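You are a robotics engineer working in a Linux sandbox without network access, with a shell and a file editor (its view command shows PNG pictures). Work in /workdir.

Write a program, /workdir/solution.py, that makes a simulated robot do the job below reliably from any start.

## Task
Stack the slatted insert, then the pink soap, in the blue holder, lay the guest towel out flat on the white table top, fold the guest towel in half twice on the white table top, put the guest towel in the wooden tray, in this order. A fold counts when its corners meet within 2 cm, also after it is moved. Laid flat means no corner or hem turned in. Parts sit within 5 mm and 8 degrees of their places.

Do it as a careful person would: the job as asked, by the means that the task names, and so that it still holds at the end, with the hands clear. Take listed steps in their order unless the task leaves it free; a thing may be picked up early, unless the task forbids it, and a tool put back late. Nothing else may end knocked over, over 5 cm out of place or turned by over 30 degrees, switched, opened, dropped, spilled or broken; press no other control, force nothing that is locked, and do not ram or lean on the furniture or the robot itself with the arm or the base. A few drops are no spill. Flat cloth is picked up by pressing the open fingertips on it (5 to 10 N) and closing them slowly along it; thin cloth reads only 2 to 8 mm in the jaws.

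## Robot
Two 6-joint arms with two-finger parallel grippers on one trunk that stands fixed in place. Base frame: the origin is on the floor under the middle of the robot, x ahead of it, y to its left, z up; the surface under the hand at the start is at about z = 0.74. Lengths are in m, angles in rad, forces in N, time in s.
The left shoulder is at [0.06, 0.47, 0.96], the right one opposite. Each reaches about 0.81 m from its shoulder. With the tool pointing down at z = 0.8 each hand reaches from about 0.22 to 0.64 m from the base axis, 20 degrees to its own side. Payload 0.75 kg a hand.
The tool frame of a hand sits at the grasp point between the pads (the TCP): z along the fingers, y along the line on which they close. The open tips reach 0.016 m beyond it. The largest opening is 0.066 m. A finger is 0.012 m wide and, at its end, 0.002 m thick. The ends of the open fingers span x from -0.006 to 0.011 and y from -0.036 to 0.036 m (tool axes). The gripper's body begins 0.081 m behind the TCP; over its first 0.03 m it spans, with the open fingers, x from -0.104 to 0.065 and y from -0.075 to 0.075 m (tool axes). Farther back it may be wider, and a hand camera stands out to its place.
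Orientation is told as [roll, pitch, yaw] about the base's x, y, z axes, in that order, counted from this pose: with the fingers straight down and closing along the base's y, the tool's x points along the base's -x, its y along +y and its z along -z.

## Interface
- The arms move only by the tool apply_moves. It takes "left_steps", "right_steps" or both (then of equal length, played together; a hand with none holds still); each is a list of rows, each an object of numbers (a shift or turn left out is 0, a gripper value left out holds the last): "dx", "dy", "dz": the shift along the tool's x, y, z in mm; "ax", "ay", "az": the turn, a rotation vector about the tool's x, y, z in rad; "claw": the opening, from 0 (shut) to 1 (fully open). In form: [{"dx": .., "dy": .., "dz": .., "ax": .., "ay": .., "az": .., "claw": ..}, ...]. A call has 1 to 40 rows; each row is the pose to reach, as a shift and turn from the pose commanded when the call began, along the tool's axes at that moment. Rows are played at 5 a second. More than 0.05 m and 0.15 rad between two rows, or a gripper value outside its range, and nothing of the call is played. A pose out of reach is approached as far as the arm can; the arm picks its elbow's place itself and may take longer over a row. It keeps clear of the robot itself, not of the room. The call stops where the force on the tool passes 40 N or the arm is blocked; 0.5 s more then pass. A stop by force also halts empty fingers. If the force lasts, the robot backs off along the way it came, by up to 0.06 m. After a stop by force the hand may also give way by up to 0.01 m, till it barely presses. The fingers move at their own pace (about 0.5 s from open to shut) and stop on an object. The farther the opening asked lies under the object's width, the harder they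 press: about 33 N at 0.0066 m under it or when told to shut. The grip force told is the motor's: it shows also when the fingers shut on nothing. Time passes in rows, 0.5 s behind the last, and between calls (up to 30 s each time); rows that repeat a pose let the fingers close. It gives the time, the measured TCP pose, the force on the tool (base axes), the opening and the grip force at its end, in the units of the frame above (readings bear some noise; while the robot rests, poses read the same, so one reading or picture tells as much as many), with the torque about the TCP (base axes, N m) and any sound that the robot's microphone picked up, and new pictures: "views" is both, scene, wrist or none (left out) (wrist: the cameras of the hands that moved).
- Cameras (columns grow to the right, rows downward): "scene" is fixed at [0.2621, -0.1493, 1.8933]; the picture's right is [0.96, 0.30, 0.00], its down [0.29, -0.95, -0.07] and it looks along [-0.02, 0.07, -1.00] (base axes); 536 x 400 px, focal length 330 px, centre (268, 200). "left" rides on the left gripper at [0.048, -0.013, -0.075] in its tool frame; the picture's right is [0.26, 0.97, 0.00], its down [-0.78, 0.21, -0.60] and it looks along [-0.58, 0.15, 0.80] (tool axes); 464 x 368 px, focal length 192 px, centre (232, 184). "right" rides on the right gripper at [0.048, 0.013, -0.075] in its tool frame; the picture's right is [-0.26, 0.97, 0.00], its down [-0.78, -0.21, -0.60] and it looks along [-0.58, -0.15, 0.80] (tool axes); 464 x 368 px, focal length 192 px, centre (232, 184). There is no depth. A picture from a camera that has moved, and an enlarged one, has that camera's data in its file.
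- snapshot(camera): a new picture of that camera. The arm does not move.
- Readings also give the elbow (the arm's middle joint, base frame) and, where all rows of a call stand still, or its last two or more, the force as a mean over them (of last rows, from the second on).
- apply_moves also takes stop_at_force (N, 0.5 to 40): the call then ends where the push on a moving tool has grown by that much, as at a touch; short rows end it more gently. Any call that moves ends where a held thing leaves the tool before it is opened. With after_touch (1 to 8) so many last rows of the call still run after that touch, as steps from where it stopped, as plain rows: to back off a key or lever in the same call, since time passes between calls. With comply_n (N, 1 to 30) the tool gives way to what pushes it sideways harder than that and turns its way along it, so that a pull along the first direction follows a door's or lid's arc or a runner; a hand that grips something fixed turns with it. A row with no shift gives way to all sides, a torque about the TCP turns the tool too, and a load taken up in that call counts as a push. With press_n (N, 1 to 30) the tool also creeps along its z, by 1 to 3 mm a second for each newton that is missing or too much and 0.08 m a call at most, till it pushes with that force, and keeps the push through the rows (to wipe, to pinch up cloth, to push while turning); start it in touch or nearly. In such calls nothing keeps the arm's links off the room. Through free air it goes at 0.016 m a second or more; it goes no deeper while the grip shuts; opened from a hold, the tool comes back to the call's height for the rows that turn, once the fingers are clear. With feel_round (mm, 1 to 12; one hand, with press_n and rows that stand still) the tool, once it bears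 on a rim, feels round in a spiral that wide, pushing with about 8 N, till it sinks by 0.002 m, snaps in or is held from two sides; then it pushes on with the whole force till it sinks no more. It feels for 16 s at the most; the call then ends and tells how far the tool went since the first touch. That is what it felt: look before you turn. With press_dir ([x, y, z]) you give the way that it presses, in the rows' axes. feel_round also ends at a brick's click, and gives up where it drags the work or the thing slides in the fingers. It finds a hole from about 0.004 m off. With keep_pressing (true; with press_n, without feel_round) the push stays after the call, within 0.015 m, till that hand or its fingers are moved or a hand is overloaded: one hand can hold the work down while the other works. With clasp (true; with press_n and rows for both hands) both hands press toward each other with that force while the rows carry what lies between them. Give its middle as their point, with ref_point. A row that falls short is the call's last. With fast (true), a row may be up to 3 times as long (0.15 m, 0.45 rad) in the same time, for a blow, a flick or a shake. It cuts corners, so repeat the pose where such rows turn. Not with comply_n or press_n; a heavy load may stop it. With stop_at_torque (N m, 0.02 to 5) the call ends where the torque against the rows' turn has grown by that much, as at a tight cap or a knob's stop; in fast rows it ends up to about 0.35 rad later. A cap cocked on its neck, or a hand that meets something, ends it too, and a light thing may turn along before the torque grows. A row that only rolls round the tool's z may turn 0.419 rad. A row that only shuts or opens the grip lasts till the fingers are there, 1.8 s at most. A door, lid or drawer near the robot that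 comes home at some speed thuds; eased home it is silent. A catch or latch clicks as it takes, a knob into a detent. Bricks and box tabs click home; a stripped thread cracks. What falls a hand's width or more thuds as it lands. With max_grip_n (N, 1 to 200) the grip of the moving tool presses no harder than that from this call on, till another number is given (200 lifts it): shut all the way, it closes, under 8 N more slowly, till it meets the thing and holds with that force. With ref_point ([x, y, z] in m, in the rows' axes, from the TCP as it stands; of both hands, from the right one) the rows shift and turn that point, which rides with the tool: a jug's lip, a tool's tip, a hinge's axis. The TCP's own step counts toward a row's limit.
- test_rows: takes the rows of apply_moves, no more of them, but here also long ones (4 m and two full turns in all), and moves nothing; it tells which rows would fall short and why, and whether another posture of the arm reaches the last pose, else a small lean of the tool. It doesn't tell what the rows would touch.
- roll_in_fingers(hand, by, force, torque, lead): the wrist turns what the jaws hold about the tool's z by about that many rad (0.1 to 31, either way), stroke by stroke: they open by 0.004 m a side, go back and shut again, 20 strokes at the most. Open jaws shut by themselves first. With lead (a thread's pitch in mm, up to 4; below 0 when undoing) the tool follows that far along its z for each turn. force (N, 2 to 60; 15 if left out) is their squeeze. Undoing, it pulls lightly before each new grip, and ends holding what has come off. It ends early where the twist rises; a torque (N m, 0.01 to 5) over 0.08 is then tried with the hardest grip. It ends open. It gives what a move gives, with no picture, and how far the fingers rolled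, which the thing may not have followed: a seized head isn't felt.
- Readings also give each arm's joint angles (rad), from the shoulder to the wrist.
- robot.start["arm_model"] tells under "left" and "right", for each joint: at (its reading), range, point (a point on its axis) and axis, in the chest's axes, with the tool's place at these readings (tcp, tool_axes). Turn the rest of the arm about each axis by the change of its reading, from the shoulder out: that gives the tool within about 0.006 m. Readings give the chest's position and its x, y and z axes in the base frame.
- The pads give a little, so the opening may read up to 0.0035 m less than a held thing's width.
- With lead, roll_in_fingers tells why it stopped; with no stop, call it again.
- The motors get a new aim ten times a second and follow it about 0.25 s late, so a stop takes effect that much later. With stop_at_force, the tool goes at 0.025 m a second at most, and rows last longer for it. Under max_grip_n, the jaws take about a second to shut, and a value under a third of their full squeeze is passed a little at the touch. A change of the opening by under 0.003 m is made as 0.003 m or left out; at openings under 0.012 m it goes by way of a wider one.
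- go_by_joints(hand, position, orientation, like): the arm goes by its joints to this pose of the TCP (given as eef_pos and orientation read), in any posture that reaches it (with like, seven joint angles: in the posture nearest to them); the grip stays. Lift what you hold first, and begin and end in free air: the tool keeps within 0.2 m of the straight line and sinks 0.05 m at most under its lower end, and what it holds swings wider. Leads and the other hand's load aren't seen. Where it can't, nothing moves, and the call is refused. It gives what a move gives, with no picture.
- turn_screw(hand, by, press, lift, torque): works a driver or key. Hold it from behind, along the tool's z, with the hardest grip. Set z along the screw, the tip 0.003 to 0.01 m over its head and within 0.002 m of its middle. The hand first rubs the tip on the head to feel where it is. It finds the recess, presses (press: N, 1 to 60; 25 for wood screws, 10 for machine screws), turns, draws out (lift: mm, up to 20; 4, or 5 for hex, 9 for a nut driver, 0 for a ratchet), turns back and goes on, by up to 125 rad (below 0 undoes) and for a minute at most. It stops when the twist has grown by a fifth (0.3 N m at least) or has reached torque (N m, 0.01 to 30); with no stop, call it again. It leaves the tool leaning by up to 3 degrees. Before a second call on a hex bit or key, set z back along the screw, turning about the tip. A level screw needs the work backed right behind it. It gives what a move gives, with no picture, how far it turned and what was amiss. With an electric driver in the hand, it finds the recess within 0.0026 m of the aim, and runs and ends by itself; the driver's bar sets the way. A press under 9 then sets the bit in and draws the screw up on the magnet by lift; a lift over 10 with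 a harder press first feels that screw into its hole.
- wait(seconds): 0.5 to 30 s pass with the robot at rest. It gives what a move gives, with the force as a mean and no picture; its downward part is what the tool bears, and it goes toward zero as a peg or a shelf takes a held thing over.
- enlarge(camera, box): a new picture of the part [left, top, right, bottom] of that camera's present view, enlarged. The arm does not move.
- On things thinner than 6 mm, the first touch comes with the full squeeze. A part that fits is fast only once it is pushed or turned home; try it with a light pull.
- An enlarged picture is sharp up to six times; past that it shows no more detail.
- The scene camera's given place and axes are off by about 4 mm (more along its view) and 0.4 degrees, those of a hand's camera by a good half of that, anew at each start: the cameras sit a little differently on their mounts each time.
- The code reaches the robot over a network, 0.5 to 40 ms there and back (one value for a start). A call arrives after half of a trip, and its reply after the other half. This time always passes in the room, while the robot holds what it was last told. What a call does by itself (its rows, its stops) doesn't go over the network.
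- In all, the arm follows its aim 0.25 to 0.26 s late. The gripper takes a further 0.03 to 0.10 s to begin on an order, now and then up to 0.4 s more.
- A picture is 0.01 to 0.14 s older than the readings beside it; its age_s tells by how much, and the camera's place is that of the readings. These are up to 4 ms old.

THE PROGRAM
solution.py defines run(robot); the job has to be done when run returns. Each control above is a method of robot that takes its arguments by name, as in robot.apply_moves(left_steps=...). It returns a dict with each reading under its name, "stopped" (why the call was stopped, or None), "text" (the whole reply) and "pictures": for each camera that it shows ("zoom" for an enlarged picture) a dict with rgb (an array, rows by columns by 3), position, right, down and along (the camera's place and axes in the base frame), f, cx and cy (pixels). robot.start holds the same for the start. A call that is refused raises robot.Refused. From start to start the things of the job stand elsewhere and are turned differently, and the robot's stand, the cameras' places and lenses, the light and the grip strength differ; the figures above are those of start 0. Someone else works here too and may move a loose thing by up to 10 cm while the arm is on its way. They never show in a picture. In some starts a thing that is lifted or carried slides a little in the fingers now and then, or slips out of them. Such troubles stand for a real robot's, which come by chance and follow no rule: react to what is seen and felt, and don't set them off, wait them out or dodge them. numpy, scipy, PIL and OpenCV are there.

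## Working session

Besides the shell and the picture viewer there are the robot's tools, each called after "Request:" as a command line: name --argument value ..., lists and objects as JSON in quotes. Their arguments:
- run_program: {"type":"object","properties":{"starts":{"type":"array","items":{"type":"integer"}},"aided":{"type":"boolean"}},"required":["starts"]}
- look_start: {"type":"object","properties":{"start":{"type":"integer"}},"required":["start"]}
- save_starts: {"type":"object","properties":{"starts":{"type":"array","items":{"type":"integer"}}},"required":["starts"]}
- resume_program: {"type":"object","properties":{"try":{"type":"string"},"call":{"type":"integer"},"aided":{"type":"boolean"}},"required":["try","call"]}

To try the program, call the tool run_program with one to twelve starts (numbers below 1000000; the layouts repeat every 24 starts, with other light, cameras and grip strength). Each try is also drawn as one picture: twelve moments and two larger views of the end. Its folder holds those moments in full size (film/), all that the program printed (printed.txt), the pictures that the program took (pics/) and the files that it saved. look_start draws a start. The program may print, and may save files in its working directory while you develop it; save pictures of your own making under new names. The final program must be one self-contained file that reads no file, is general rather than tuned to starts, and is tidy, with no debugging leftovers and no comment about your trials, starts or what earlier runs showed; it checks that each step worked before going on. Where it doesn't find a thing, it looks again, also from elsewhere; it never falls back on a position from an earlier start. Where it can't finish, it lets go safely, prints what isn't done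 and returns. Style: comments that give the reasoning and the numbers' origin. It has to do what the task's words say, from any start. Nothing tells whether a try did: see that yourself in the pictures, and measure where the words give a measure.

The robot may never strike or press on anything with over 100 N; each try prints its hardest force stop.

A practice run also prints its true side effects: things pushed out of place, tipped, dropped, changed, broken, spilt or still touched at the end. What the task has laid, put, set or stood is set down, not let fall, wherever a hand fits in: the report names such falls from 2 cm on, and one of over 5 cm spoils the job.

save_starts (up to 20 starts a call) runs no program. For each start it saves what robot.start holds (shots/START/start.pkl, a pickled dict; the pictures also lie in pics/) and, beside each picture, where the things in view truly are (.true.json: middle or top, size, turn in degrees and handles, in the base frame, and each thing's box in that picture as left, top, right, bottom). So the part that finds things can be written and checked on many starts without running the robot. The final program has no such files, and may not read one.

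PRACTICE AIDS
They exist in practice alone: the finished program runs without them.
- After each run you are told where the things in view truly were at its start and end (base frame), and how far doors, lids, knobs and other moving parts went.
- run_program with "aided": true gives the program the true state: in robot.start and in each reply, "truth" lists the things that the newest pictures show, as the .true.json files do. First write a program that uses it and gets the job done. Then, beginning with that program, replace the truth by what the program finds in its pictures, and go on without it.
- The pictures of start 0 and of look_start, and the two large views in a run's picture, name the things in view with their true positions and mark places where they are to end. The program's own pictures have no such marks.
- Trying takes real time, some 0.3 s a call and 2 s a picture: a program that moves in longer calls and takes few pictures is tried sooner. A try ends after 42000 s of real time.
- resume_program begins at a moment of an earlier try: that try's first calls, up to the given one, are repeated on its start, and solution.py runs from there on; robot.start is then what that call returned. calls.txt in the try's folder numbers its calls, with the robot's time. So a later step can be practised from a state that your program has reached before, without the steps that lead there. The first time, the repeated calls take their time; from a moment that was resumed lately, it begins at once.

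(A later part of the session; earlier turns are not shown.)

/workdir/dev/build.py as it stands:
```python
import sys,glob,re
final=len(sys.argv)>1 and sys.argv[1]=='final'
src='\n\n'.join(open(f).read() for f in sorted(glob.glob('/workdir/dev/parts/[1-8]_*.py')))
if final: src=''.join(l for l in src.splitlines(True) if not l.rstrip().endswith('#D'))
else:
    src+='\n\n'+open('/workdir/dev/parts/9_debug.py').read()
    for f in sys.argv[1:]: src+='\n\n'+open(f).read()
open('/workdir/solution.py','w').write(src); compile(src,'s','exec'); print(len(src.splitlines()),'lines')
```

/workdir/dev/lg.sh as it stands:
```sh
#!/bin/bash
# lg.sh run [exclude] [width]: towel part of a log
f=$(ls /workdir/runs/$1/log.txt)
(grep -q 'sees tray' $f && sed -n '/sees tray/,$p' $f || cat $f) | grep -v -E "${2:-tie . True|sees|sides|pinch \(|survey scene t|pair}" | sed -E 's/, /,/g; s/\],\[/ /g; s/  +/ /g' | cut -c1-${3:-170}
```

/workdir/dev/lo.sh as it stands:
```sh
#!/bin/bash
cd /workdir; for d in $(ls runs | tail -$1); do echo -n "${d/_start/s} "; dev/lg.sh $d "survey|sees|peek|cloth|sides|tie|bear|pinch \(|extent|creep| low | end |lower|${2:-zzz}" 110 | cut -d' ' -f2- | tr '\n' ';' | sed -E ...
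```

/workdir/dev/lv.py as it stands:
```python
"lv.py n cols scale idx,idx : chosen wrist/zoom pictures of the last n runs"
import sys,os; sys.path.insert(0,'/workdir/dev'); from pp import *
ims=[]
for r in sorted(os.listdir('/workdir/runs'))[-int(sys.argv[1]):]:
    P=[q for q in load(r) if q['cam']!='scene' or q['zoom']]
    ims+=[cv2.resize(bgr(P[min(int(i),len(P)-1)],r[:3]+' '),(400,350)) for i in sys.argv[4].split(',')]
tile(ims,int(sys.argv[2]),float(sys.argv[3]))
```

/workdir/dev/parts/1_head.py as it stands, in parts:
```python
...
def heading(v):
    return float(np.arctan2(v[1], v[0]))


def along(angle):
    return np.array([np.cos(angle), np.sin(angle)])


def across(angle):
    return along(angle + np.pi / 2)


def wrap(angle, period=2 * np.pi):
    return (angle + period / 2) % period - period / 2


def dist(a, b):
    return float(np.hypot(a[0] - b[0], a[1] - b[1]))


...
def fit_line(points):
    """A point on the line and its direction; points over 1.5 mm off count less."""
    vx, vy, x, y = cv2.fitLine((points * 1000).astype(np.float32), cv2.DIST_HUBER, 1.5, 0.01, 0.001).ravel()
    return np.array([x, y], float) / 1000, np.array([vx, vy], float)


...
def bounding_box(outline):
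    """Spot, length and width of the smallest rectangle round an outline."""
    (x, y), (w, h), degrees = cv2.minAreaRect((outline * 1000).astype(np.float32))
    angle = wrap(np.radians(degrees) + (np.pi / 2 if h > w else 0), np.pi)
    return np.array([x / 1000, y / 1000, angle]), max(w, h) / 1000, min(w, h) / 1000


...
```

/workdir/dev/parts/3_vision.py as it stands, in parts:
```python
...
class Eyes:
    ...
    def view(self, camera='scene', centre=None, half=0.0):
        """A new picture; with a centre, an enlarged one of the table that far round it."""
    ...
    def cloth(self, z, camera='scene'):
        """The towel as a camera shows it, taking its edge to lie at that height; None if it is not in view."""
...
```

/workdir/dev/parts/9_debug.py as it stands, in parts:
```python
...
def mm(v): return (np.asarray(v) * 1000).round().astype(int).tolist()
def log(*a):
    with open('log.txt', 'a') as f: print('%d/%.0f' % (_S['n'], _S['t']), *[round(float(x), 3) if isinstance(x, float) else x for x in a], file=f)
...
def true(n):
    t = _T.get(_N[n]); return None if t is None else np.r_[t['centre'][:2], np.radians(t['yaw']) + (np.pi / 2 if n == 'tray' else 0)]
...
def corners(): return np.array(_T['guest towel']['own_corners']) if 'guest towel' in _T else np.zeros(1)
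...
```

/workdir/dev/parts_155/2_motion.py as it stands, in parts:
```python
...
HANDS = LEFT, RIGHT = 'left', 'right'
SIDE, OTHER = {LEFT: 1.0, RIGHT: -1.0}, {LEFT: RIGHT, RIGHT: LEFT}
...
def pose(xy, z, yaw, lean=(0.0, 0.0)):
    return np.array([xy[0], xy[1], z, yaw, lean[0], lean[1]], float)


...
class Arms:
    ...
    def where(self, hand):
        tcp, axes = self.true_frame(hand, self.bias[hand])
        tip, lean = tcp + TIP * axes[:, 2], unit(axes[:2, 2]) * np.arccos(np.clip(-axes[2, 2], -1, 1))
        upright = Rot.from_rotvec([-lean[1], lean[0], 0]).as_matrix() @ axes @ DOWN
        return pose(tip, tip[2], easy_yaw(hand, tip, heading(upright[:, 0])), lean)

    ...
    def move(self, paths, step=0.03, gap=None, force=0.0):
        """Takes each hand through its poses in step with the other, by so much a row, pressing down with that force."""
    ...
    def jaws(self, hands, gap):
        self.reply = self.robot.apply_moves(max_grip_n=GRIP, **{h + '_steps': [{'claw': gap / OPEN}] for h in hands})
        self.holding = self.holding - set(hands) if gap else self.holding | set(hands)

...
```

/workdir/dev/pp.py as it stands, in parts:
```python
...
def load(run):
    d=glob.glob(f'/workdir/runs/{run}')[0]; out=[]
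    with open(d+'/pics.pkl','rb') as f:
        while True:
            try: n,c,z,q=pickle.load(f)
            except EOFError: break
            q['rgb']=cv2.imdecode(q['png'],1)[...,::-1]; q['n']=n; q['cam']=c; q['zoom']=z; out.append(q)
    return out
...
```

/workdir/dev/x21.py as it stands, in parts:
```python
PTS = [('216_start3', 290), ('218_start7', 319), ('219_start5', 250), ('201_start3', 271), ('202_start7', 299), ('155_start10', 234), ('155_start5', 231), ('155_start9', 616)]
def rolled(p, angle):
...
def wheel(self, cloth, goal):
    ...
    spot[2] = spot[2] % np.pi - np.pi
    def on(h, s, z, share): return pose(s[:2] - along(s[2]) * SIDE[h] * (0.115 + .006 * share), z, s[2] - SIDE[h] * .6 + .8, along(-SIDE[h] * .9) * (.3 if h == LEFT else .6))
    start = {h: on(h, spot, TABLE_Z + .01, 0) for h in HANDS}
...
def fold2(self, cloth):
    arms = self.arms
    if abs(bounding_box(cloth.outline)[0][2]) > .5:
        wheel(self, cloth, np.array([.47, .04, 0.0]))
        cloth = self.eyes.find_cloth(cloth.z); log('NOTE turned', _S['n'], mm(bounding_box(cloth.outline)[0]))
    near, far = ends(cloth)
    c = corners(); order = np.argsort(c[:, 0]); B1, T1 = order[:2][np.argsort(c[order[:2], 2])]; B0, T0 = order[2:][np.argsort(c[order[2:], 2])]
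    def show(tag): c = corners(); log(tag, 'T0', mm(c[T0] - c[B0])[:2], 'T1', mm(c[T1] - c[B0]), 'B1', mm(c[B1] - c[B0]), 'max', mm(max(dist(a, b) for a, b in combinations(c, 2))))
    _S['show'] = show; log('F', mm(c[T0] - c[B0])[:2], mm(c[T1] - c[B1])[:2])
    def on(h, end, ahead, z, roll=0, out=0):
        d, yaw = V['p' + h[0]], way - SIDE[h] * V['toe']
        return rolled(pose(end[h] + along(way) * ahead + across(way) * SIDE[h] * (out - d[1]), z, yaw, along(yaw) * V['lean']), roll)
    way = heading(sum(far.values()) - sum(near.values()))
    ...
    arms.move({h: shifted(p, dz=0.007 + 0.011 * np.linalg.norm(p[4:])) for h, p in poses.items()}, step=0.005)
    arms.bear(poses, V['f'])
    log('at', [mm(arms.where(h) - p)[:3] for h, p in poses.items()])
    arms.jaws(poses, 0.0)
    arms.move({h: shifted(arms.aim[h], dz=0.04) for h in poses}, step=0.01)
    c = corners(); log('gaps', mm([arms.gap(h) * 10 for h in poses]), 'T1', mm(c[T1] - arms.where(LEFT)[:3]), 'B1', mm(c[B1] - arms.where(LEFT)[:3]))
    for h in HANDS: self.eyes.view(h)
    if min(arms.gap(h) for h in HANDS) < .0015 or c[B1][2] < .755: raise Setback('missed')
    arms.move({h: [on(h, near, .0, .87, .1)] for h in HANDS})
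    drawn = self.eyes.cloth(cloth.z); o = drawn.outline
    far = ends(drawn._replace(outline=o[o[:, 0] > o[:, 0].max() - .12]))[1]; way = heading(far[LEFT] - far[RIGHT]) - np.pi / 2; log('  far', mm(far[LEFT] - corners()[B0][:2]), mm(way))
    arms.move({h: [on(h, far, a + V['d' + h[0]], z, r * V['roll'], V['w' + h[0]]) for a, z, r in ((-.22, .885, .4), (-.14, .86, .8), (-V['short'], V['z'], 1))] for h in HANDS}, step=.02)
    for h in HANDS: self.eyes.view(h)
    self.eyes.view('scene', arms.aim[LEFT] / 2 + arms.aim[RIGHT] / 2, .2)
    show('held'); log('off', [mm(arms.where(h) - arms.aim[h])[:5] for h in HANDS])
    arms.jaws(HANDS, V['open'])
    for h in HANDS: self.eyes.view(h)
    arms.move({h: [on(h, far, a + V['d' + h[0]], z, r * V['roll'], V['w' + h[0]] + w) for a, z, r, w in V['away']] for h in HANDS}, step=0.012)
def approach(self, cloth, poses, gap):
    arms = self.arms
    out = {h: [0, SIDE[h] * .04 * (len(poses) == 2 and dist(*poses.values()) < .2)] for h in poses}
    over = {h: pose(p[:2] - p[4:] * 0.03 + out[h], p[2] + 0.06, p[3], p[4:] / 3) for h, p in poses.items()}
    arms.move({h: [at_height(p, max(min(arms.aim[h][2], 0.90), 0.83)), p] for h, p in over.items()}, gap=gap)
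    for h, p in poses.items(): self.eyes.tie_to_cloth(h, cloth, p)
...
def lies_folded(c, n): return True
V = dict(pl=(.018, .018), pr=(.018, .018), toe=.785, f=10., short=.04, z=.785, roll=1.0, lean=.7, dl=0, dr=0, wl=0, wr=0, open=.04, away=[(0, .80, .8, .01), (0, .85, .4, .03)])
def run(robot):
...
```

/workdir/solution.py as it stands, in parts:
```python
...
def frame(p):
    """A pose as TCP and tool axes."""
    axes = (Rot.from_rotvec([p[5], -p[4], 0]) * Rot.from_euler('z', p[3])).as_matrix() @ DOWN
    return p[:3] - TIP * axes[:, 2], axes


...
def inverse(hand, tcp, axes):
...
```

```bash
cd /workdir; dev/lo.sh 2 'wheeled'; python3 dev/lv.py 2 6 0.7 -9,-8,-6,-4,-3,-1;  python3 -c "
import json,glob
d=json.load(open(sorted(glob.glob('shots/0/pics/*scene*.true.json'))[0]))
print(str(d)[:1800])"
```

```text
220s3 VAR ;F [-4,-2,8] [1,-3,6];F [-4,-2] [1,-3];!! right None ["row 2 (row 2=the arm would meet the robots body; short by 0.014 m and 0.087 rad)"] [;!! right None ["row 1 (row 1=the arm would meet the robots body; short by 0.011 m and 0.017 rad)"] [;!! right None ["row 1 (row 1=the arm would meet the robots body; short by 0.008 m and 0.017 rad)"] [;!! right None ["row 1 (row 1=the arm would meet the robots body; short by 0.011 m and 0.017 rad)"] [;!! right None ["row 1 (row 1=the arm would meet the robots body; short by 0.013 m and 0.035 rad)"] [;!! right None ["row 1 (row 1=the arm would meet the robots body; short by 0.016 m and 0.052 rad)"] [;!! right None ["row 1 (row 1=the arm would meet the robots body; short by 0.017 m and 0.052 rad)"] [;at [[-12,35,98 -13,-46,53]];gaps [0,0] T1 [-32,7,-145] B1 [-33,10,-151];SETBACK missed;reanchor [-39,9,-93,-8,212,-192];Q T0 [-4,-2] T1 [-395,14,4] B1 [-396,17,-2] max 396;box [392,140];
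221s7 VAR ;F [12,10,0] [-1,0,8];!! right None ["row 7 (row 7=the arm cant take that pose from this posture; short by 0.008 m and 0.0;!! right None ["row 1 (row 1=the arm cant take that pose from this posture; short by 0.005 m and 0.0;NOTE turned 319 [470,37,-59];F [7,-13] [1,-1];!! None ["row 4 (row 4=the arm cant take that pose from this posture; short by 0.01 m and 0.087;!! None ["row 4 (row 4=the arm would meet the robots body; short by 0.006 m and 0.035 rad)"] [ ;!! None ["row 1 (row 1=the arm would meet the robots body; short by 0.008 m and 0.017 rad)"] [ ;!! None ["row 1 (row 1=the arm would meet the robots body; short by 0.008 m and 0.017 rad)"] [ ;!! None ["row 1 (row 1=the arm would meet the robots body; short by 0.01 m and 0.017 rad)"] [ 0;!! None ["row 1 (row 1=the arm would meet the robots body; short by 0.012 m and 0.035 rad)"] [ ;!! None ["row 1 (row 1=the arm would meet the robots body; short by 0.015 m and 0.052 rad)"] [ ;!! None ["row 1 (row 1=the arm would meet the robots body; short by 0.015 m and 0.052 rad)"] [ ;at [[-10,19,21 -12,-20,16]];gaps [0,0] T1 [-8,9,-47] B1 [-10,8,-53];SETBACK missed;reanchor right [-16,-1,-43,8,79,74];Q T0 [7,-13] T1 [-385,21,5] B1 [-387,20,-1] max 395;box [393,139];
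{'time_s': 0.0, 'things': [{'name': 'soap holder', 'centre': [0.478, 0.13, 0.748], 'size': [0.092, 0.066, 0.016], 'yaw': -152.0, 'tilt': 0, 'foot_top_z': [0.74, 0.756], 'box': [337, 152, 365, 174]}, {'name': 'slatted insert', 'centre': [0.543, 0.295, 0.748], 'size': [0.074, 0.05, 0.017], 'yaw': 73.0, 'tilt': 0, 'foot_top_z': [0.74, 0.757], 'box': [370, 112, 393, 136]}, {'name': 'guest soap', 'centre': [0.577, 0.018, 0.753], 'size': [0.07, 0.045, 0.026], 'yaw': -148.0, 'tilt': 0, 'foot_top_z': [0.74, 0.766], 'box': [358, 194, 381, 210]}, {'name': 'guest towel', 'centre': [0.325, 0.183, 0.761], 'corners': [[0.417, 0.272, 0.743], [0.276, 0.279, 0.77], [0.268, 0.066, 0.745], [0.347, 0.074, 0.751]], 'top_z': 0.81, 'own_corners': [[0.334, 0.283, 0.743], [0.277, 0.161, 0.743], [0.27, 0.124, 0.796], [0.417, 0.272, 0.743]], 'lies_open': 0.27, 'box': [288, 102, 346, 168]}, {'name': 'white table top', 'top': [0.52, -0.12, 0.74], 'size': [1.28, 0.7], 'yaw': -90.0}, {'name': 'towel tray', 'top': [0.375, -0.436, 0.746], 'size': [0.178, 0.313], 'yaw': -82.0}, {'name': 'wooden tray', 'centre': [0.375, -0.436, 0.751], 'size': [0.19, 0.325, 0.022], 'yaw': -82.0, 'tilt': 0, 'foot_top_z': [0.74, 0.762], 'box': [223, 277, 326, 349]}]}Traceback (most recent call last):
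  File "/workdir/dev/lv.py", line 6, in <module>
    ims+=[cv2.resize(bgr(P[min(int(i),len(P)-1)],r[:3]+' '),(400,350)) for i in sys.argv[4].split(',')]
                         ~^^^^^^^^^^^^^^^^^^^^^^
IndexError: list index out of range
```

View /workdir/m1.png

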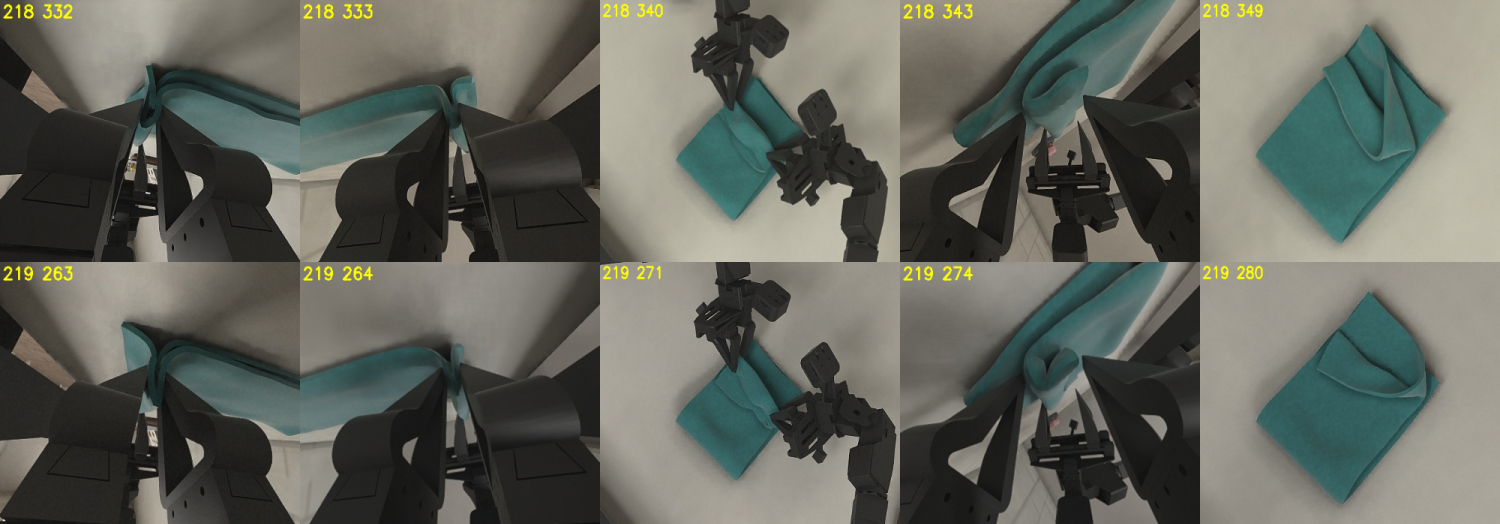

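```bash
cd /workdir; python3 - <<'E'
s=open('dev/x21.py').read()
s=s.replace("pose(s[:2] - along(s[2]) * SIDE[h] * (0.115 + .006 * share)","pose(s[:2] - along(s[2]) * (SIDE[h] * (0.10 + .006 * share) + .05)")
s=s.replace("np.array([.47, .04, 0.0])","np.array([.52, .02, 0.0])").replace("if abs(bounding_box(cloth.outline)[0][2]) > .5:","if bounding_box(cloth.outline)[0][0] < .5:")
open('dev/x21.py','w').write(s)
s=open('dev/lv.py').read()
s=s.replace("min(int(i),len(P)-1)","max(-len(P),min(int(i),len(P)-1))")
open('dev/lv.py','w').write(s)
s=open('dev/lo.sh').read()
s=s.replace("| cut -d' ' -f2- |","| cut -d' ' -f2- | sed -E 's/^!! (.)[a-z]+ None .*(robot.s body|posture|reach).*/!\\1 \\2/' | uniq |")
open('dev/lo.sh','w').write(s)
E
python3 dev/build.py dev/x21.py
```

```text
1527 lines
```

Request:
resume_program --try "201_start3" --call 271 --aided true

```text
start 3: the program ran to its end; ended at 426 s after 43 calls; force stops 0; side effects: none; picture: runs/222_start3/film.png
truly, at the start (base frame, m): soap holder middle [0.629, 0.221, 0.748], turned -28.0 degrees; slatted insert middle [0.513, 0.506, 0.748], turned 166.0 degrees; guest soap middle [0.664, 0.379, 0.753], turned 119.0 degrees; guest towel middle [0.306, 0.349, 0.761], its own corners [[0.305, 0.44, 0.743], [0.262, 0.318, 0.743], [0.317, 0.212, 0.743], [0.381, 0.451, 0.743]], 28% lying open; white table top top [0.57, 0.03, 0.74], turned -90.0 degrees; towel tray top [0.564, -0.248, 0.746], turned -107.0 degrees; wooden tray middle [0.564, -0.248, 0.751], turned -107.0 degrees
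truly, at the end (base frame, m): soap holder middle [0.583, 0.459, 0.748], turned -29.0 degrees; slatted insert middle [0.583, 0.46, 0.754], turned 151.0 degrees; guest soap middle [0.582, 0.458, 0.776], turned 151.0 degrees; guest towel middle [0.511, 0.02, 0.746], its own corners [[0.715, 0.057, 0.745], [0.322, 0.095, 0.743], [0.321, 0.092, 0.749], [0.711, 0.056, 0.753]], 50% lying open; white table top top [0.57, 0.03, 0.74], turned -90.0 degrees; towel tray top [0.564, -0.248, 0.746], turned -107.0 degrees
Setback: missed
```

Request:
resume_program --try "202_start7" --call 299 --aided true

```text
start 7: the program ran to its end; ended at 484 s after 44 calls; force stops 0; side effects: none; picture: runs/223_start7/film.png
truly, at the start (base frame, m): soap holder middle [0.51, 0.126, 0.748], turned -113.0 degrees; slatted insert middle [0.615, 0.162, 0.748], turned -1.0 degrees; guest soap middle [0.469, 0.008, 0.753], turned 121.0 degrees; guest towel middle [0.325, 0.185, 0.759], its own corners [[0.309, 0.287, 0.743], [0.281, 0.156, 0.743], [0.277, 0.086, 0.769], [0.388, 0.304, 0.743]], 32% lying open; white table top top [0.52, -0.12, 0.74], turned -90.0 degrees; towel tray top [0.466, -0.482, 0.746], turned -93.0 degrees
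truly, at the end (base frame, m): soap holder middle [0.57, 0.329, 0.748], turned -135.0 degrees; slatted insert middle [0.571, 0.327, 0.754], turned 45.0 degrees; guest soap middle [0.571, 0.327, 0.776], turned 44.0 degrees; guest towel middle [0.517, 0.027, 0.746], its own corners [[0.721, 0.056, 0.745], [0.329, 0.108, 0.745], [0.33, 0.11, 0.751], [0.716, 0.07, 0.746]], 50% lying open; white table top top [0.52, -0.12, 0.74], turned -90.0 degrees; towel tray top [0.466, -0.482, 0.746], turned -93.0 degrees
Setback: missed
```

```bash
cd /workdir; dev/lo.sh 2 'wheeled'; python3 dev/lv.py 2 6 0.7 -9,-8,-6,-4,-3,-1
```

```text
222s3 VAR ;F [-2,4,6] [-3,-1,6];NOTE turned 290 [512,21,-95];F [-4,-1] [-1,-3];!l posture;at [[-19,21,7 -14,-21,18]];gaps [0,0] T1 [-8,-20,-36] B1 [-7,-17,-42];SETBACK missed;reanchor right [-13,-1,-47,-12,69,46];Q T0 [-4,-1] T1 [-394,35,4] B1 [-393,38,-2] max 396;box [386,153];
223s7 VAR ;F [12,10,0] [-1,0,8];NOTE turned 318 [522,15,-103];F [-5,14] [-2,-2];!l posture;at [[-14,22,5 -12,-24,23]];gaps [0,0] T1 [-3,7,-28] B1 [-4,5,-34];SETBACK missed;reanchor right [-14,-2,-55,5,76,81];Q T0 [-5,14] T1 [-391,54,6] B1 [-392,52,0] max 395;box [393,143];
```

View /workdir/m1.png

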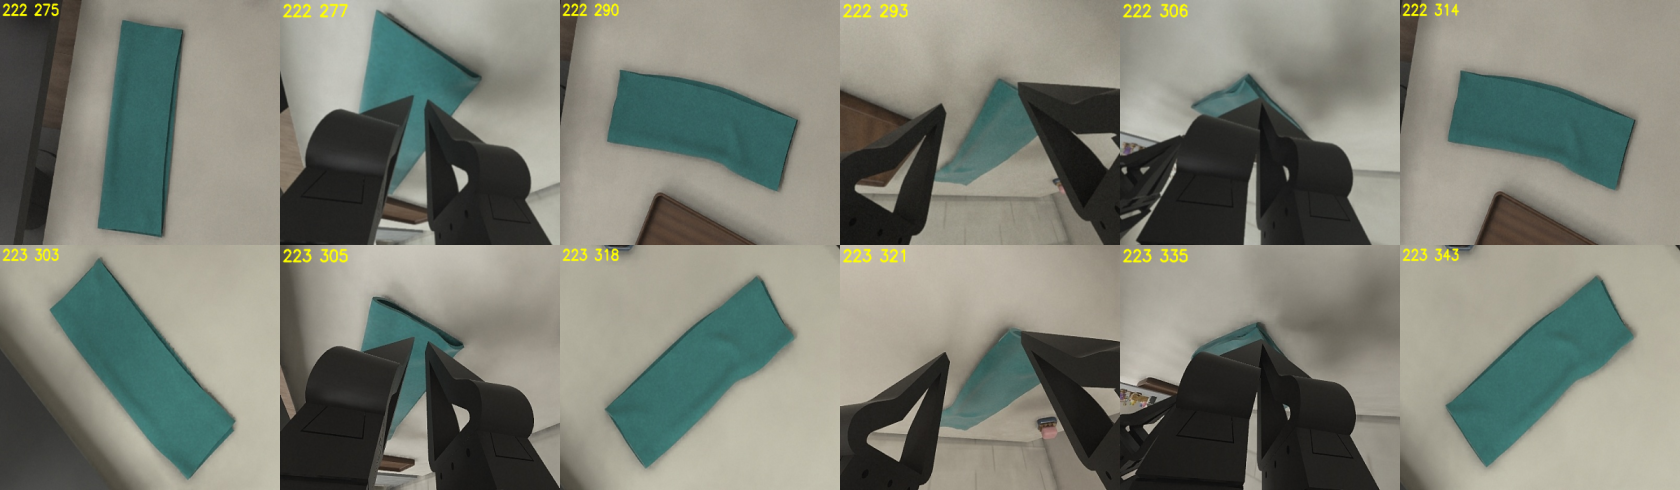

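```bash
cd /workdir; tail -24 runs/222_start3/calls.txt | cut -c1-150 | head -14; dev/lo.sh 25 'FOLD1|NOTE span|widths' | head -14 | cut -c1-260
```

```text
291 403.6 s apply_moves
292 403.6 s snapshot
293 403.6 s snapshot
294 405.2 s apply_moves
295 406.2 s apply_moves
296 406.9 s apply_moves
297 407.6 s apply_moves
298 408.3 s apply_moves
299 409.2 s apply_moves
300 409.9 s apply_moves
301 410.6 s apply_moves
302 411.5 s apply_moves
303 412.2 s apply_moves
304 417.4 s apply_moves
199s3 
200s7 
201s3 VAR half=0.192;gaps [30,26];gaps [118];Q [[-2,4,7 -6,1,11 -15,7,21]] max 17;
202s7 VAR half=0.192;gaps [30,27];gaps [72];Q [[14,8,2 31,4,6 26,11,16]] max 31;
203s3 VAR side=0.033;gaps [89];Q [[-2,5,8 -25,81,50 -29,67,57]] max 85;Q [[-1,4,7 -4,1,15 4,55,31]] max 55;
204s3 VAR side=0.033,tw=0.8;gaps [81];Q [[-2,5,8 -35,75,48 -36,61,53]] max 83;Q [[-2,4,5 22,4,10 9,12,18]] max 24;
205s3 VAR side=0.033,tw=1.2,out=-0.012;gaps [81];Q [[-2,5,8 -64,67,36 -59,54,49]] max 93;Q [[-1,4,6 14,7,11 5,17,18]] max 18;
206s7 VAR side=0.033,tw=1.2,out=-0.012;gaps [84];Q [[14,7,0 -35,71,54 -36,52,58]] max 81;Q [[14,7,2 28,-1,4 22,16,32]] max 28;
207s5 VAR side=0.033,tw=1.2,out=-0.012;gaps [90];Q [[8,1,3 -39,35,61 -46,35,63]] max 64;Q [[9,0,4 26,4,8 -2,6,28]] max 28;
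208s3 VAR side=0.061,depth=0.012;gaps [115];Q [[-3,4,8 -48,87,45 -34,77,47]] max 99;Q [[-2,5,7 -11,4,11 -21,7,16]] max 22;
209s3 VAR side=0.047,tw=0.5,out=-0.008;gaps [104];Q [[-3,4,8 -45,82,59 -52,71,59]] max 94;Q [[-17,-18,4 -2,4,6 -3,-2,12]] max 27;
210s3 VAR side=0.033,tw=0.7,out=-0.015;gaps [85];Q [[-2,5,8 -51,74,51 -53,60,55]] max 90;Q [[-2,4,6 -5,-1,12 -14,7,21]] max 16;
211s7 VAR side=0.033,tw=0.7,out=-0.015;gaps [84];Q [[13,7,0 -29,76,59 -35,58,63]] max 81;Q [[14,7,1 3,-8,13 8,9,21]] max 19;
212s5 VAR side=0.033,tw=0.7,out=-0.015;gaps [90];Q [[8,0,3 -39,39,60 -46,44,62]] max 70;Q [[8,0,3 2,-3,27 -15,6,33]] max 24;ls: cannot access '/workdir/runs/199_start3/log.txt': No such file or directory
ls: cannot access '/workdir/runs/200_start7/log.txt': No such file or directory
```

```bash
cd /workdir; ls runs/222_start3/film | head -20; python3 -c "
import cv2,glob
f=sorted(glob.glob('runs/222_start3/film/*'))
im=cv2.imread(f[8]); print(im.shape); cv2.imwrite('m1.png',im)"; grep -E "bear|!!" runs/222_start3/log.txt | cut -c1-330
```

```text
00_375s.png
01_376s.png
02_376s.png
03_376s.png
04_399s.png
05_399s.png
06_400s.png
07_400s.png
08_425s.png
09_426s.png
10_426s.png
11_426s.png
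(400, 640, 3)
282/385   bear 2.0 [751, 755] [11.6, 6.2]
294/405   !! left None ["row 4 (row 4: the arm can't take that pose from this posture; short by 0.007 m and 0.035 rad)"] [ 0.345  0.088  0.773 -0.877  0.448 -0.538] [ 0.337  0.108  0.778 -0.871  0.345 -0.412]
295/406   !! left None ["row 2 (row 2: the arm can't take that pose from this posture; short by 0.005 m and 0.017 rad)"] [ 0.345  0.088  0.758 -0.877  0.448 -0.538] [ 0.332  0.108  0.767 -0.878  0.334 -0.428]
301/411   bear 5.0 [751, 766] [29.1, -1.1]
```

View /workdir/m1.png

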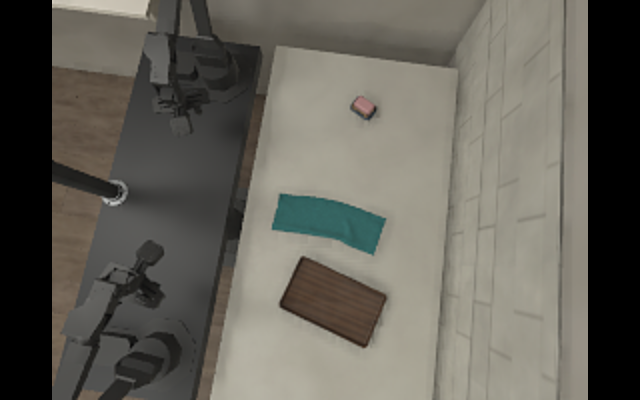

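```bash
cd /workdir; python3 - <<'E'
s=open('dev/x21.py').read()
s=s.replace("(SIDE[h] * (0.10 + .006 * share) + .05)","SIDE[h] * (0.11 + .006 * share)")
s=s.replace("np.array([.52, .02, 0.0])","np.array([.495, .02, 0.03])").replace("[0][0] < .5:","[0][0] < .47:").replace("toe=.785","toe=1.05").replace("lean=.7,","lean=.78,").replace("pl=(.018, .018), pr=(.018, .018)","pl=(.02, .013), pr=(.02, .013)")
open('dev/x21.py','w').write(s)
E
python3 dev/build.py dev/x21.py
```

```text
1527 lines
```

Request:
resume_program --try "201_start3" --call 271 --aided true

```text
start 3: the program ran to its end; ended at 428 s after 44 calls; force stops 0; side effects: none; picture: runs/224_start3/film.png
truly, at the start (base frame, m): soap holder middle [0.629, 0.221, 0.748], turned -28.0 degrees; slatted insert middle [0.513, 0.506, 0.748], turned 166.0 degrees; guest soap middle [0.664, 0.379, 0.753], turned 119.0 degrees; guest towel middle [0.306, 0.349, 0.761], its own corners [[0.305, 0.44, 0.743], [0.262, 0.318, 0.743], [0.317, 0.212, 0.743], [0.381, 0.451, 0.743]], 28% lying open; white table top top [0.57, 0.03, 0.74], turned -90.0 degrees; towel tray top [0.564, -0.248, 0.746], turned -107.0 degrees; wooden tray middle [0.564, -0.248, 0.751], turned -107.0 degrees
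truly, at the end (base frame, m): soap holder middle [0.583, 0.459, 0.748], turned -29.0 degrees; slatted insert middle [0.583, 0.46, 0.754], turned 151.0 degrees; guest soap middle [0.582, 0.458, 0.776], turned 151.0 degrees; guest towel middle [0.494, 0.027, 0.746], its own corners [[0.694, 0.091, 0.745], [0.299, 0.095, 0.743], [0.3, 0.092, 0.749], [0.69, 0.09, 0.753]], 51% lying open; white table top top [0.57, 0.03, 0.74], turned -90.0 degrees; towel tray top [0.564, -0.248, 0.746], turned -107.0 degrees
Setback: missed
```

Request:
resume_program --try "202_start7" --call 299 --aided true

```text
start 7: the program ran to its end; ended at 483 s after 44 calls; force stops 0; side effects: none; picture: runs/225_start7/film.png
truly, at the start (base frame, m): soap holder middle [0.51, 0.126, 0.748], turned -113.0 degrees; slatted insert middle [0.615, 0.162, 0.748], turned -1.0 degrees; guest soap middle [0.469, 0.008, 0.753], turned 121.0 degrees; guest towel middle [0.325, 0.185, 0.759], its own corners [[0.309, 0.287, 0.743], [0.281, 0.156, 0.743], [0.277, 0.086, 0.769], [0.388, 0.304, 0.743]], 32% lying open; white table top top [0.52, -0.12, 0.74], turned -90.0 degrees; towel tray top [0.466, -0.482, 0.746], turned -93.0 degrees
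truly, at the end (base frame, m): soap holder middle [0.57, 0.329, 0.748], turned -135.0 degrees; slatted insert middle [0.571, 0.327, 0.754], turned 45.0 degrees; guest soap middle [0.571, 0.327, 0.776], turned 44.0 degrees; guest towel middle [0.352, 0.006, 0.746], its own corners [[0.415, -0.194, 0.746], [0.408, 0.204, 0.746], [0.415, 0.205, 0.75], [0.427, -0.185, 0.746]], 52% lying open; white table top top [0.52, -0.12, 0.74], turned -90.0 degrees; towel tray top [0.466, -0.482, 0.746], turned -93.0 degrees
Setback: missed
```

```bash
cd /workdir; dev/lo.sh 2 'wheeled'; python3 dev/lv.py 2 6 0.7 -9,-8,-6,-4,-3,-1
```

```text
224s3 VAR ;F [-2,4,6] [-3,-1,6];NOTE turned 290 [494,28,-2];F [-4,-1] [1,-3];!l posture;at [[-16,39,8 -13,-40,33]];gaps [0,0] T1 [-5,-30,-32] B1 [-6,-27,-38];SETBACK missed;reanchor [0,5,3,2,1,9];reanchor right [-10,-17,-64,3,57,144];Q T0 [-4,-1] T1 [-394,1,4] B1 [-395,4,-2] max 395;box [391,141];
225s7 VAR ;F [12,10,0] [-1,0,8];!r posture;reanchor [-398,-187,-58,1504,-396,61];NOTE turned 318 [355,-10,-1532];F [12,10] [-2,0];!l posture;at [[-5,10,4 -11,-19,17]];gaps [34,0] T1 [115,16,-32] B1 [107,15,-35];SETBACK missed;reanchor [0,-3,3,-1,0,6];reanchor right [-17,-22,-34,-9,79,147];Q T0 [12,9] T1 [0,399,4] B1 [-7,398,0] max 399;box [398,142];
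```

View /workdir/m1.png

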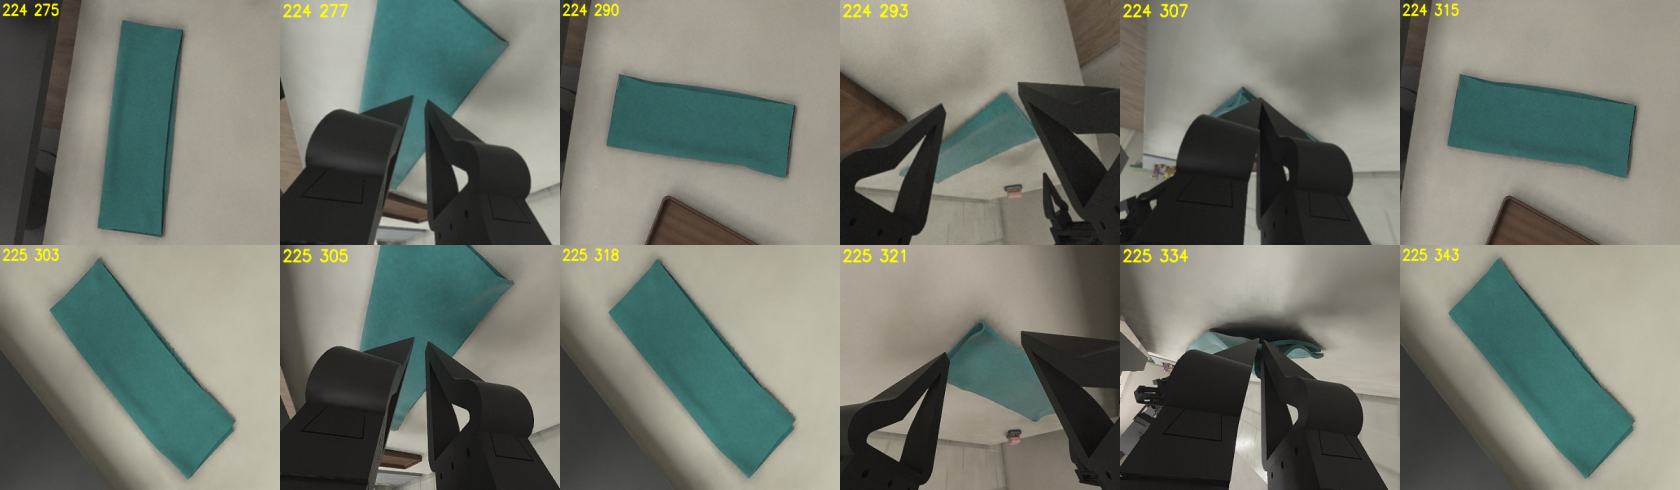

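```bash
cd /workdir; grep -E "!!" runs/224_start3/log.txt runs/225_start7/log.txt | cut -c1-300 | sed -E 's/the arm can.t take that pose from this posture//' | head -8; python3 - <<'E'
import sys; sys.path.insert(0,'.')
from solution import *
for h,xy in ((LEFT,(.32,.08)),(RIGHT,(.32,-.03))):
  for toe in (.4,.785,1.05,1.3,1.57):
    print(h,toe,[np.round(inverse(h,*frame(pose(xy,.745,-SIDE[h]*toe,along(-SIDE[h]*toe)*l)))[3:],2).tolist() for l in (.3,.55,.78)])
E
```

```text
runs/224_start3/log.txt:294/406   !! left None ["row 4 (row 4: ; short by 0.008 m and 0.052 rad)"] [ 0.323  0.079  0.773 -1.03   0.402 -0.669] [ 0.315  0.11   0.783 -1.035  0.272 -0.447]
runs/224_start3/log.txt:295/407   !! left None ["row 2 (row 2: ; short by 0.004 m and 0.017 rad)"] [ 0.323  0.079  0.759 -1.03   0.402 -0.669] [ 0.311  0.111  0.773 -1.04   0.279 -0.446]
runs/224_start3/log.txt:299/410   !! left None ["row 1 (row 1: ; short by 0.006 m and 0.0 rad)"] [ 0.311  0.111  0.751 -1.04   0.279 -0.446] [ 0.307  0.118  0.752 -1.054  0.266 -0.409]
runs/225_start7/log.txt:307/440   !! right None ["row 7 (row 7: ; short by 0.007 m and 0.087 rad)"] [ 0.362 -0.118  0.758 -0.144  0.373  0.47 ] [ 0.362 -0.12   0.762 -0.146  0.353  0.432]
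runs/225_start7/log.txt:309/442   !! right None ["row 1 (row 1: ; short by 0.006 m and 0.035 rad)"] [ 0.362 -0.12   0.754 -0.146  0.353  0.432] [ 0.361 -0.123  0.754 -0.146  0.35   0.423]
runs/225_start7/log.txt:310/442   !! right None ["row 1 (row 1: ; short by 0.004 m and 0.017 rad)"] [ 0.361 -0.123  0.753 -0.146  0.35   0.423] [ 0.362 -0.122  0.754 -0.142  0.359  0.427]
runs/225_start7/log.txt:312/444   !! right None ["row 1 (row 1: ; short by 0.007 m and 0.035 rad)"] [0.611 0.023 0.754 1.43  0.373 0.47 ] [ 0.358 -0.123  0.749 -0.129  0.341  0.415]
runs/225_start7/log.txt:322/459   !! left None ["row 4 (row 4: ; short by 0.007 m and 0.105 rad)"] [ 0.303  0.174  0.773 -1.048  0.389 -0.676] [ 0.296  0.187  0.786 -1.051  0.249 -0.428]
left 0.4 [[0.38, 0.52, -0.98], [1.17, 0.4, -1.8], [1.81, 0.56, -2.51]]
left 0.785 [[0.17, 0.42, -0.37], [1.56, 0.13, -1.78], [2.65, 0.44, -2.9]]
left 1.05 [[-0.06, 0.4, 0.13], [-1.93, 0.05, 2.0], [-2.97, 0.43, 3.06]]
left 1.3 [[-0.25, 0.44, 0.58], [-1.41, 0.21, 1.76], [-2.36, 0.46, 2.76]]
left 1.57 [[-0.38, 0.52, 0.98], [-1.16, 0.4, 1.81], [-1.8, 0.56, 2.5]]
right 0.4 [[-0.33, 0.64, 0.97], [-0.95, 0.48, 1.61], [-1.58, 0.56, 2.27]]
right 0.785 [[-0.17, 0.53, 0.42], [-0.97, 0.2, 1.24], [-2.38, 0.36, 2.67]]
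right 1.05 [[0.01, 0.5, -0.02], [0.11, 0.08, -0.12], [3.1, 0.32, -3.12]]
right 1.3 [[0.17, 0.53, -0.44], [0.98, 0.21, -1.26], [2.35, 0.37, -2.65]]
right 1.57 [[0.3, 0.6, -0.83], [0.98, 0.4, -1.54], [1.75, 0.5, -2.34]]
```

```bash
cd /workdir; python3 - <<'E'
s=open('dev/x21.py').read()
s=s.replace("PTS = [","PTS = [('224_start3', 290), ")
s=s.replace("way - SIDE[h] * V['toe']","way - SIDE[h] * V['p' + h[0]][2]").replace("along(yaw) * V['lean']","along(yaw) * d[3]").replace("pl=(.02, .013), pr=(.02, .013)","pl=(.016, .018, .7, .4), pr=(.024, .014, 1.35, .7)")
s=s.replace("(.3 if h == LEFT else .6)","(.3 if h == LEFT else .3 + .4 * share)")
open('dev/x21.py','w').write(s)
E
python3 dev/build.py dev/x21.py
```

```text
1527 lines
```

Request:
resume_program --try "201_start3" --call 271 --aided true

```text
start 3: the program ran to its end; ended at 431 s after 48 calls; force stops 0; side effects: none; picture: runs/226_start3/film.png
truly, at the start (base frame, m): soap holder middle [0.629, 0.221, 0.748], turned -28.0 degrees; slatted insert middle [0.513, 0.506, 0.748], turned 166.0 degrees; guest soap middle [0.664, 0.379, 0.753], turned 119.0 degrees; guest towel middle [0.306, 0.349, 0.761], its own corners [[0.305, 0.44, 0.743], [0.262, 0.318, 0.743], [0.317, 0.212, 0.743], [0.381, 0.451, 0.743]], 28% lying open; white table top top [0.57, 0.03, 0.74], turned -90.0 degrees; towel tray top [0.564, -0.248, 0.746], turned -107.0 degrees; wooden tray middle [0.564, -0.248, 0.751], turned -107.0 degrees
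truly, at the end (base frame, m): soap holder middle [0.583, 0.459, 0.748], turned -29.0 degrees; slatted insert middle [0.583, 0.46, 0.754], turned 151.0 degrees; guest soap middle [0.582, 0.458, 0.776], turned 151.0 degrees; guest towel middle [0.522, 0.032, 0.752], its own corners [[0.627, 0.101, 0.745], [0.603, 0.093, 0.765], [0.625, 0.079, 0.757], [0.624, 0.099, 0.754]], 28% lying open; white table top top [0.57, 0.03, 0.74], turned -90.0 degrees; towel tray top [0.564, -0.248, 0.746], turned -107.0 degrees
```

Request:
resume_program --try "202_start7" --call 299 --aided true

```text
start 7: the program ran to its end; ended at 490 s after 49 calls; force stops 0; side effects: none; picture: runs/227_start7/film.png
truly, at the start (base frame, m): soap holder middle [0.51, 0.126, 0.748], turned -113.0 degrees; slatted insert middle [0.615, 0.162, 0.748], turned -1.0 degrees; guest soap middle [0.469, 0.008, 0.753], turned 121.0 degrees; guest towel middle [0.325, 0.185, 0.759], its own corners [[0.309, 0.287, 0.743], [0.281, 0.156, 0.743], [0.277, 0.086, 0.769], [0.388, 0.304, 0.743]], 32% lying open; white table top top [0.52, -0.12, 0.74], turned -90.0 degrees; towel tray top [0.466, -0.482, 0.746], turned -93.0 degrees
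truly, at the end (base frame, m): soap holder middle [0.57, 0.329, 0.748], turned -135.0 degrees; slatted insert middle [0.571, 0.327, 0.754], turned 45.0 degrees; guest soap middle [0.571, 0.327, 0.776], turned 44.0 degrees; guest towel middle [0.512, 0.016, 0.752], its own corners [[0.604, 0.062, 0.744], [0.618, 0.066, 0.758], [0.635, 0.06, 0.743], [0.599, 0.075, 0.748]], 28% lying open; white table top top [0.52, -0.12, 0.74], turned -90.0 degrees; towel tray top [0.466, -0.482, 0.746], turned -93.0 degrees
```

```bash
cd /workdir; dev/lo.sh 2 'wheeled'; python3 dev/lv.py 2 6 0.7 -9,-8,-6,-4,-3,-1
```

```text
226s3 VAR ;F [-2,4,6] [-3,-1,6];NOTE turned 290 [494,28,-10];F [-4,-1] [1,-3];at [[-3,3,5 1,1,11]];gaps [48,30] T1 [-11,6,12] B1 [-17,13,-7];far [-2,0] 20;held T0 [-3,-2] T1 [-68,-12,76] B1 [-85,-12,60] max 86;off [[-26,-1,26,-14,538 0,0,0,0,0]];reanchor [-17,-39,-101,45,338,157];Q T0 [-3,-2] T1 [-2,-22,12] B1 [-24,-8,20] max 26;box [206,140];
227s7 VAR ;F [12,10,0] [-1,0,8];reanchor [-5,-13,-2,46,-17,6];NOTE turned 318 [493,20,-50];F [7,-13] [0,-1];at [[-2,3,7 -1,0,5]];gaps [49,65] T1 [-15,27,7] B1 [-14,23,-6];far [10,-11] -161;held T0 [5,-13] T1 [-48,0,41] B1 [-53,-8,34] max 58;off [[-4,-8,1,-22,573 0,5,6,20,380]];Q T0 [5,-13] T1 [36,-15,-5] B1 [19,-9,10] max 39;box [214,145];
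```

View /workdir/m1.png

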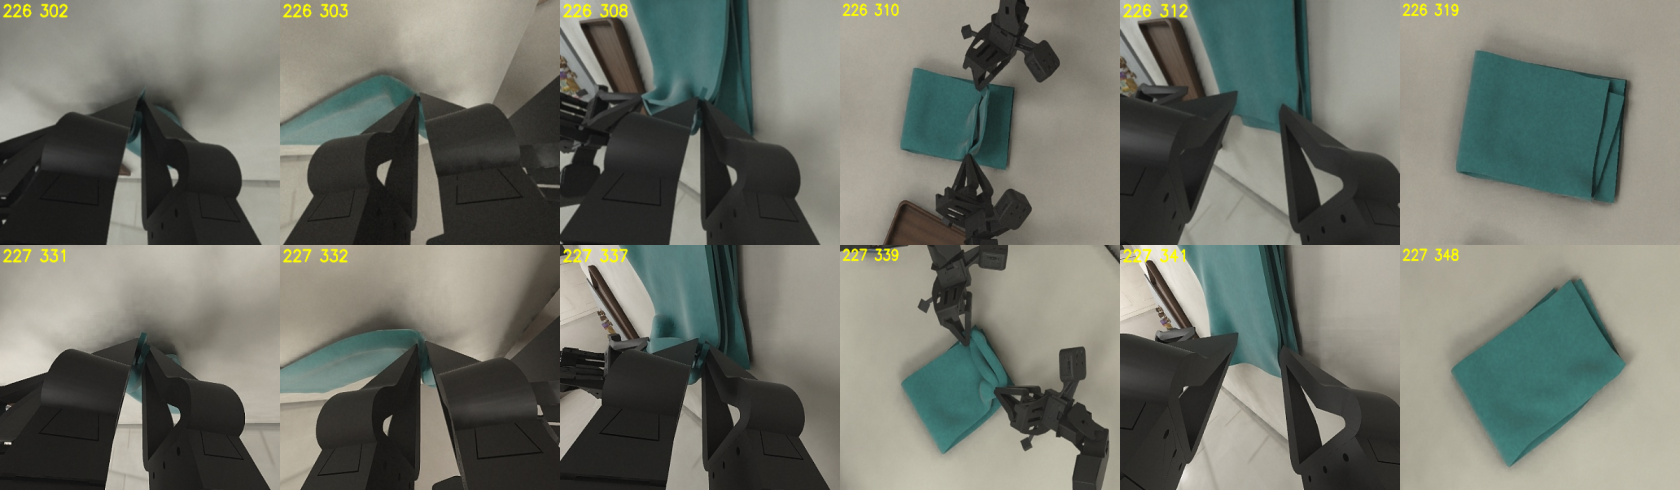

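```bash
cd /workdir; python3 - <<'E'
s=open('dev/x21.py').read()
s=s.replace("PTS = [('224_start3', 290), ","PTS = [('226_start3', 290), ('227_start7', 318), ").replace("('216_start3', 290), ('218_start7', 319), ('219_start5', 250), ","")
a=s.index("    arms.move({h: [on(h, near, .0, .87, .1)]"); b=s.index("def approach")
s=s[:a]+'''    back = .225 - near[LEFT][0]
    arms.move({h: [on(h, near, -.02, .85, 0), on(h, near, back, .88, .1)] for h in HANDS}, step=.02)
    drawn = self.eyes.cloth(cloth.z); o = drawn.outline; o = o[o[:, 0] > o[:, 0].max() - .15]
    crease = o[(o[:, 1] < o[:, 1].mean()) & (o[:, 0] < o[:, 0].max() - .03)]
    way = wrap(heading(fit_line(crease)[1]), np.pi)
    u, v = o @ along(way), o @ across(way); v = v[u > u.max() - .05]; mid = (v.max() + v.min()) / 2
    reach = np.median(u[(abs(o @ across(way) - mid - .02) < .03)])
    far = {LEFT: along(way) * reach + across(way) * v.max(), RIGHT: along(way) * reach + across(way) * (v.max() - dist(*near.values()))}
    c = corners(); log('  far', mm(far[LEFT][0]), mm(far[LEFT] - (c[B0] + c[T0])[:2] / 2), mm(way))
    def at(h, a, z, r, w=0):
        p = on(h, far, a + V['d' + h[0]], z, r * V['roll'], V['w' + h[0]] + w)
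        if h == LEFT: p[5] -= V['in'] * r
        return p
    arms.move({h: [at(h, *s) for s in V['path'] + [(-V['short'], V['z'], 1)]] for h in HANDS}, step=.02)
    for h in HANDS: self.eyes.view(h)
    self.eyes.view('scene', arms.aim[LEFT] / 2 + arms.aim[RIGHT] / 2, .2)
    show('held'); log('off', [mm(arms.where(h) - arms.aim[h])[:5] for h in HANDS])
    arms.jaws(HANDS, V['open'])
    for h in HANDS: self.eyes.view(h)
    arms.move({h: [at(h, *s) for s in V['away']] for h in HANDS}, step=0.012)
'''+s[b:]
s=s.replace("short=.04, z=.785, roll=1.0, lean=.7,","short=.058, z=.775, roll=.5, path=[(-.22, .885, .4), (-.14, .85, .8)], **{'in': .3},").replace("pr=(.024, .014, 1.35, .7)","pr=(.028, .018, 1.35, .7)")
s=s.replace("np.array([.495, .02, 0.03])","np.array([.48, .0, 0.03])").replace("[0][0] < .47:","[0][0] < .45:")
s=s.replace("def show(tag): c = corners(); log(tag, 'T0', mm(c[T0] - c[B0])[:2], 'T1', mm(c[T1] - c[B0]), 'B1', mm(c[B1] - c[B0]),","def show(tag): c = corners(); log(tag, 'mean', mm((c[T1] + c[B1] - c[T0] - c[B0]) / 2), 'T-B', mm(c[T1] - c[B1]),")
open('dev/x21.py','w').write(s)
E
python3 dev/build.py dev/x21.py
```

```text
1537 lines
```

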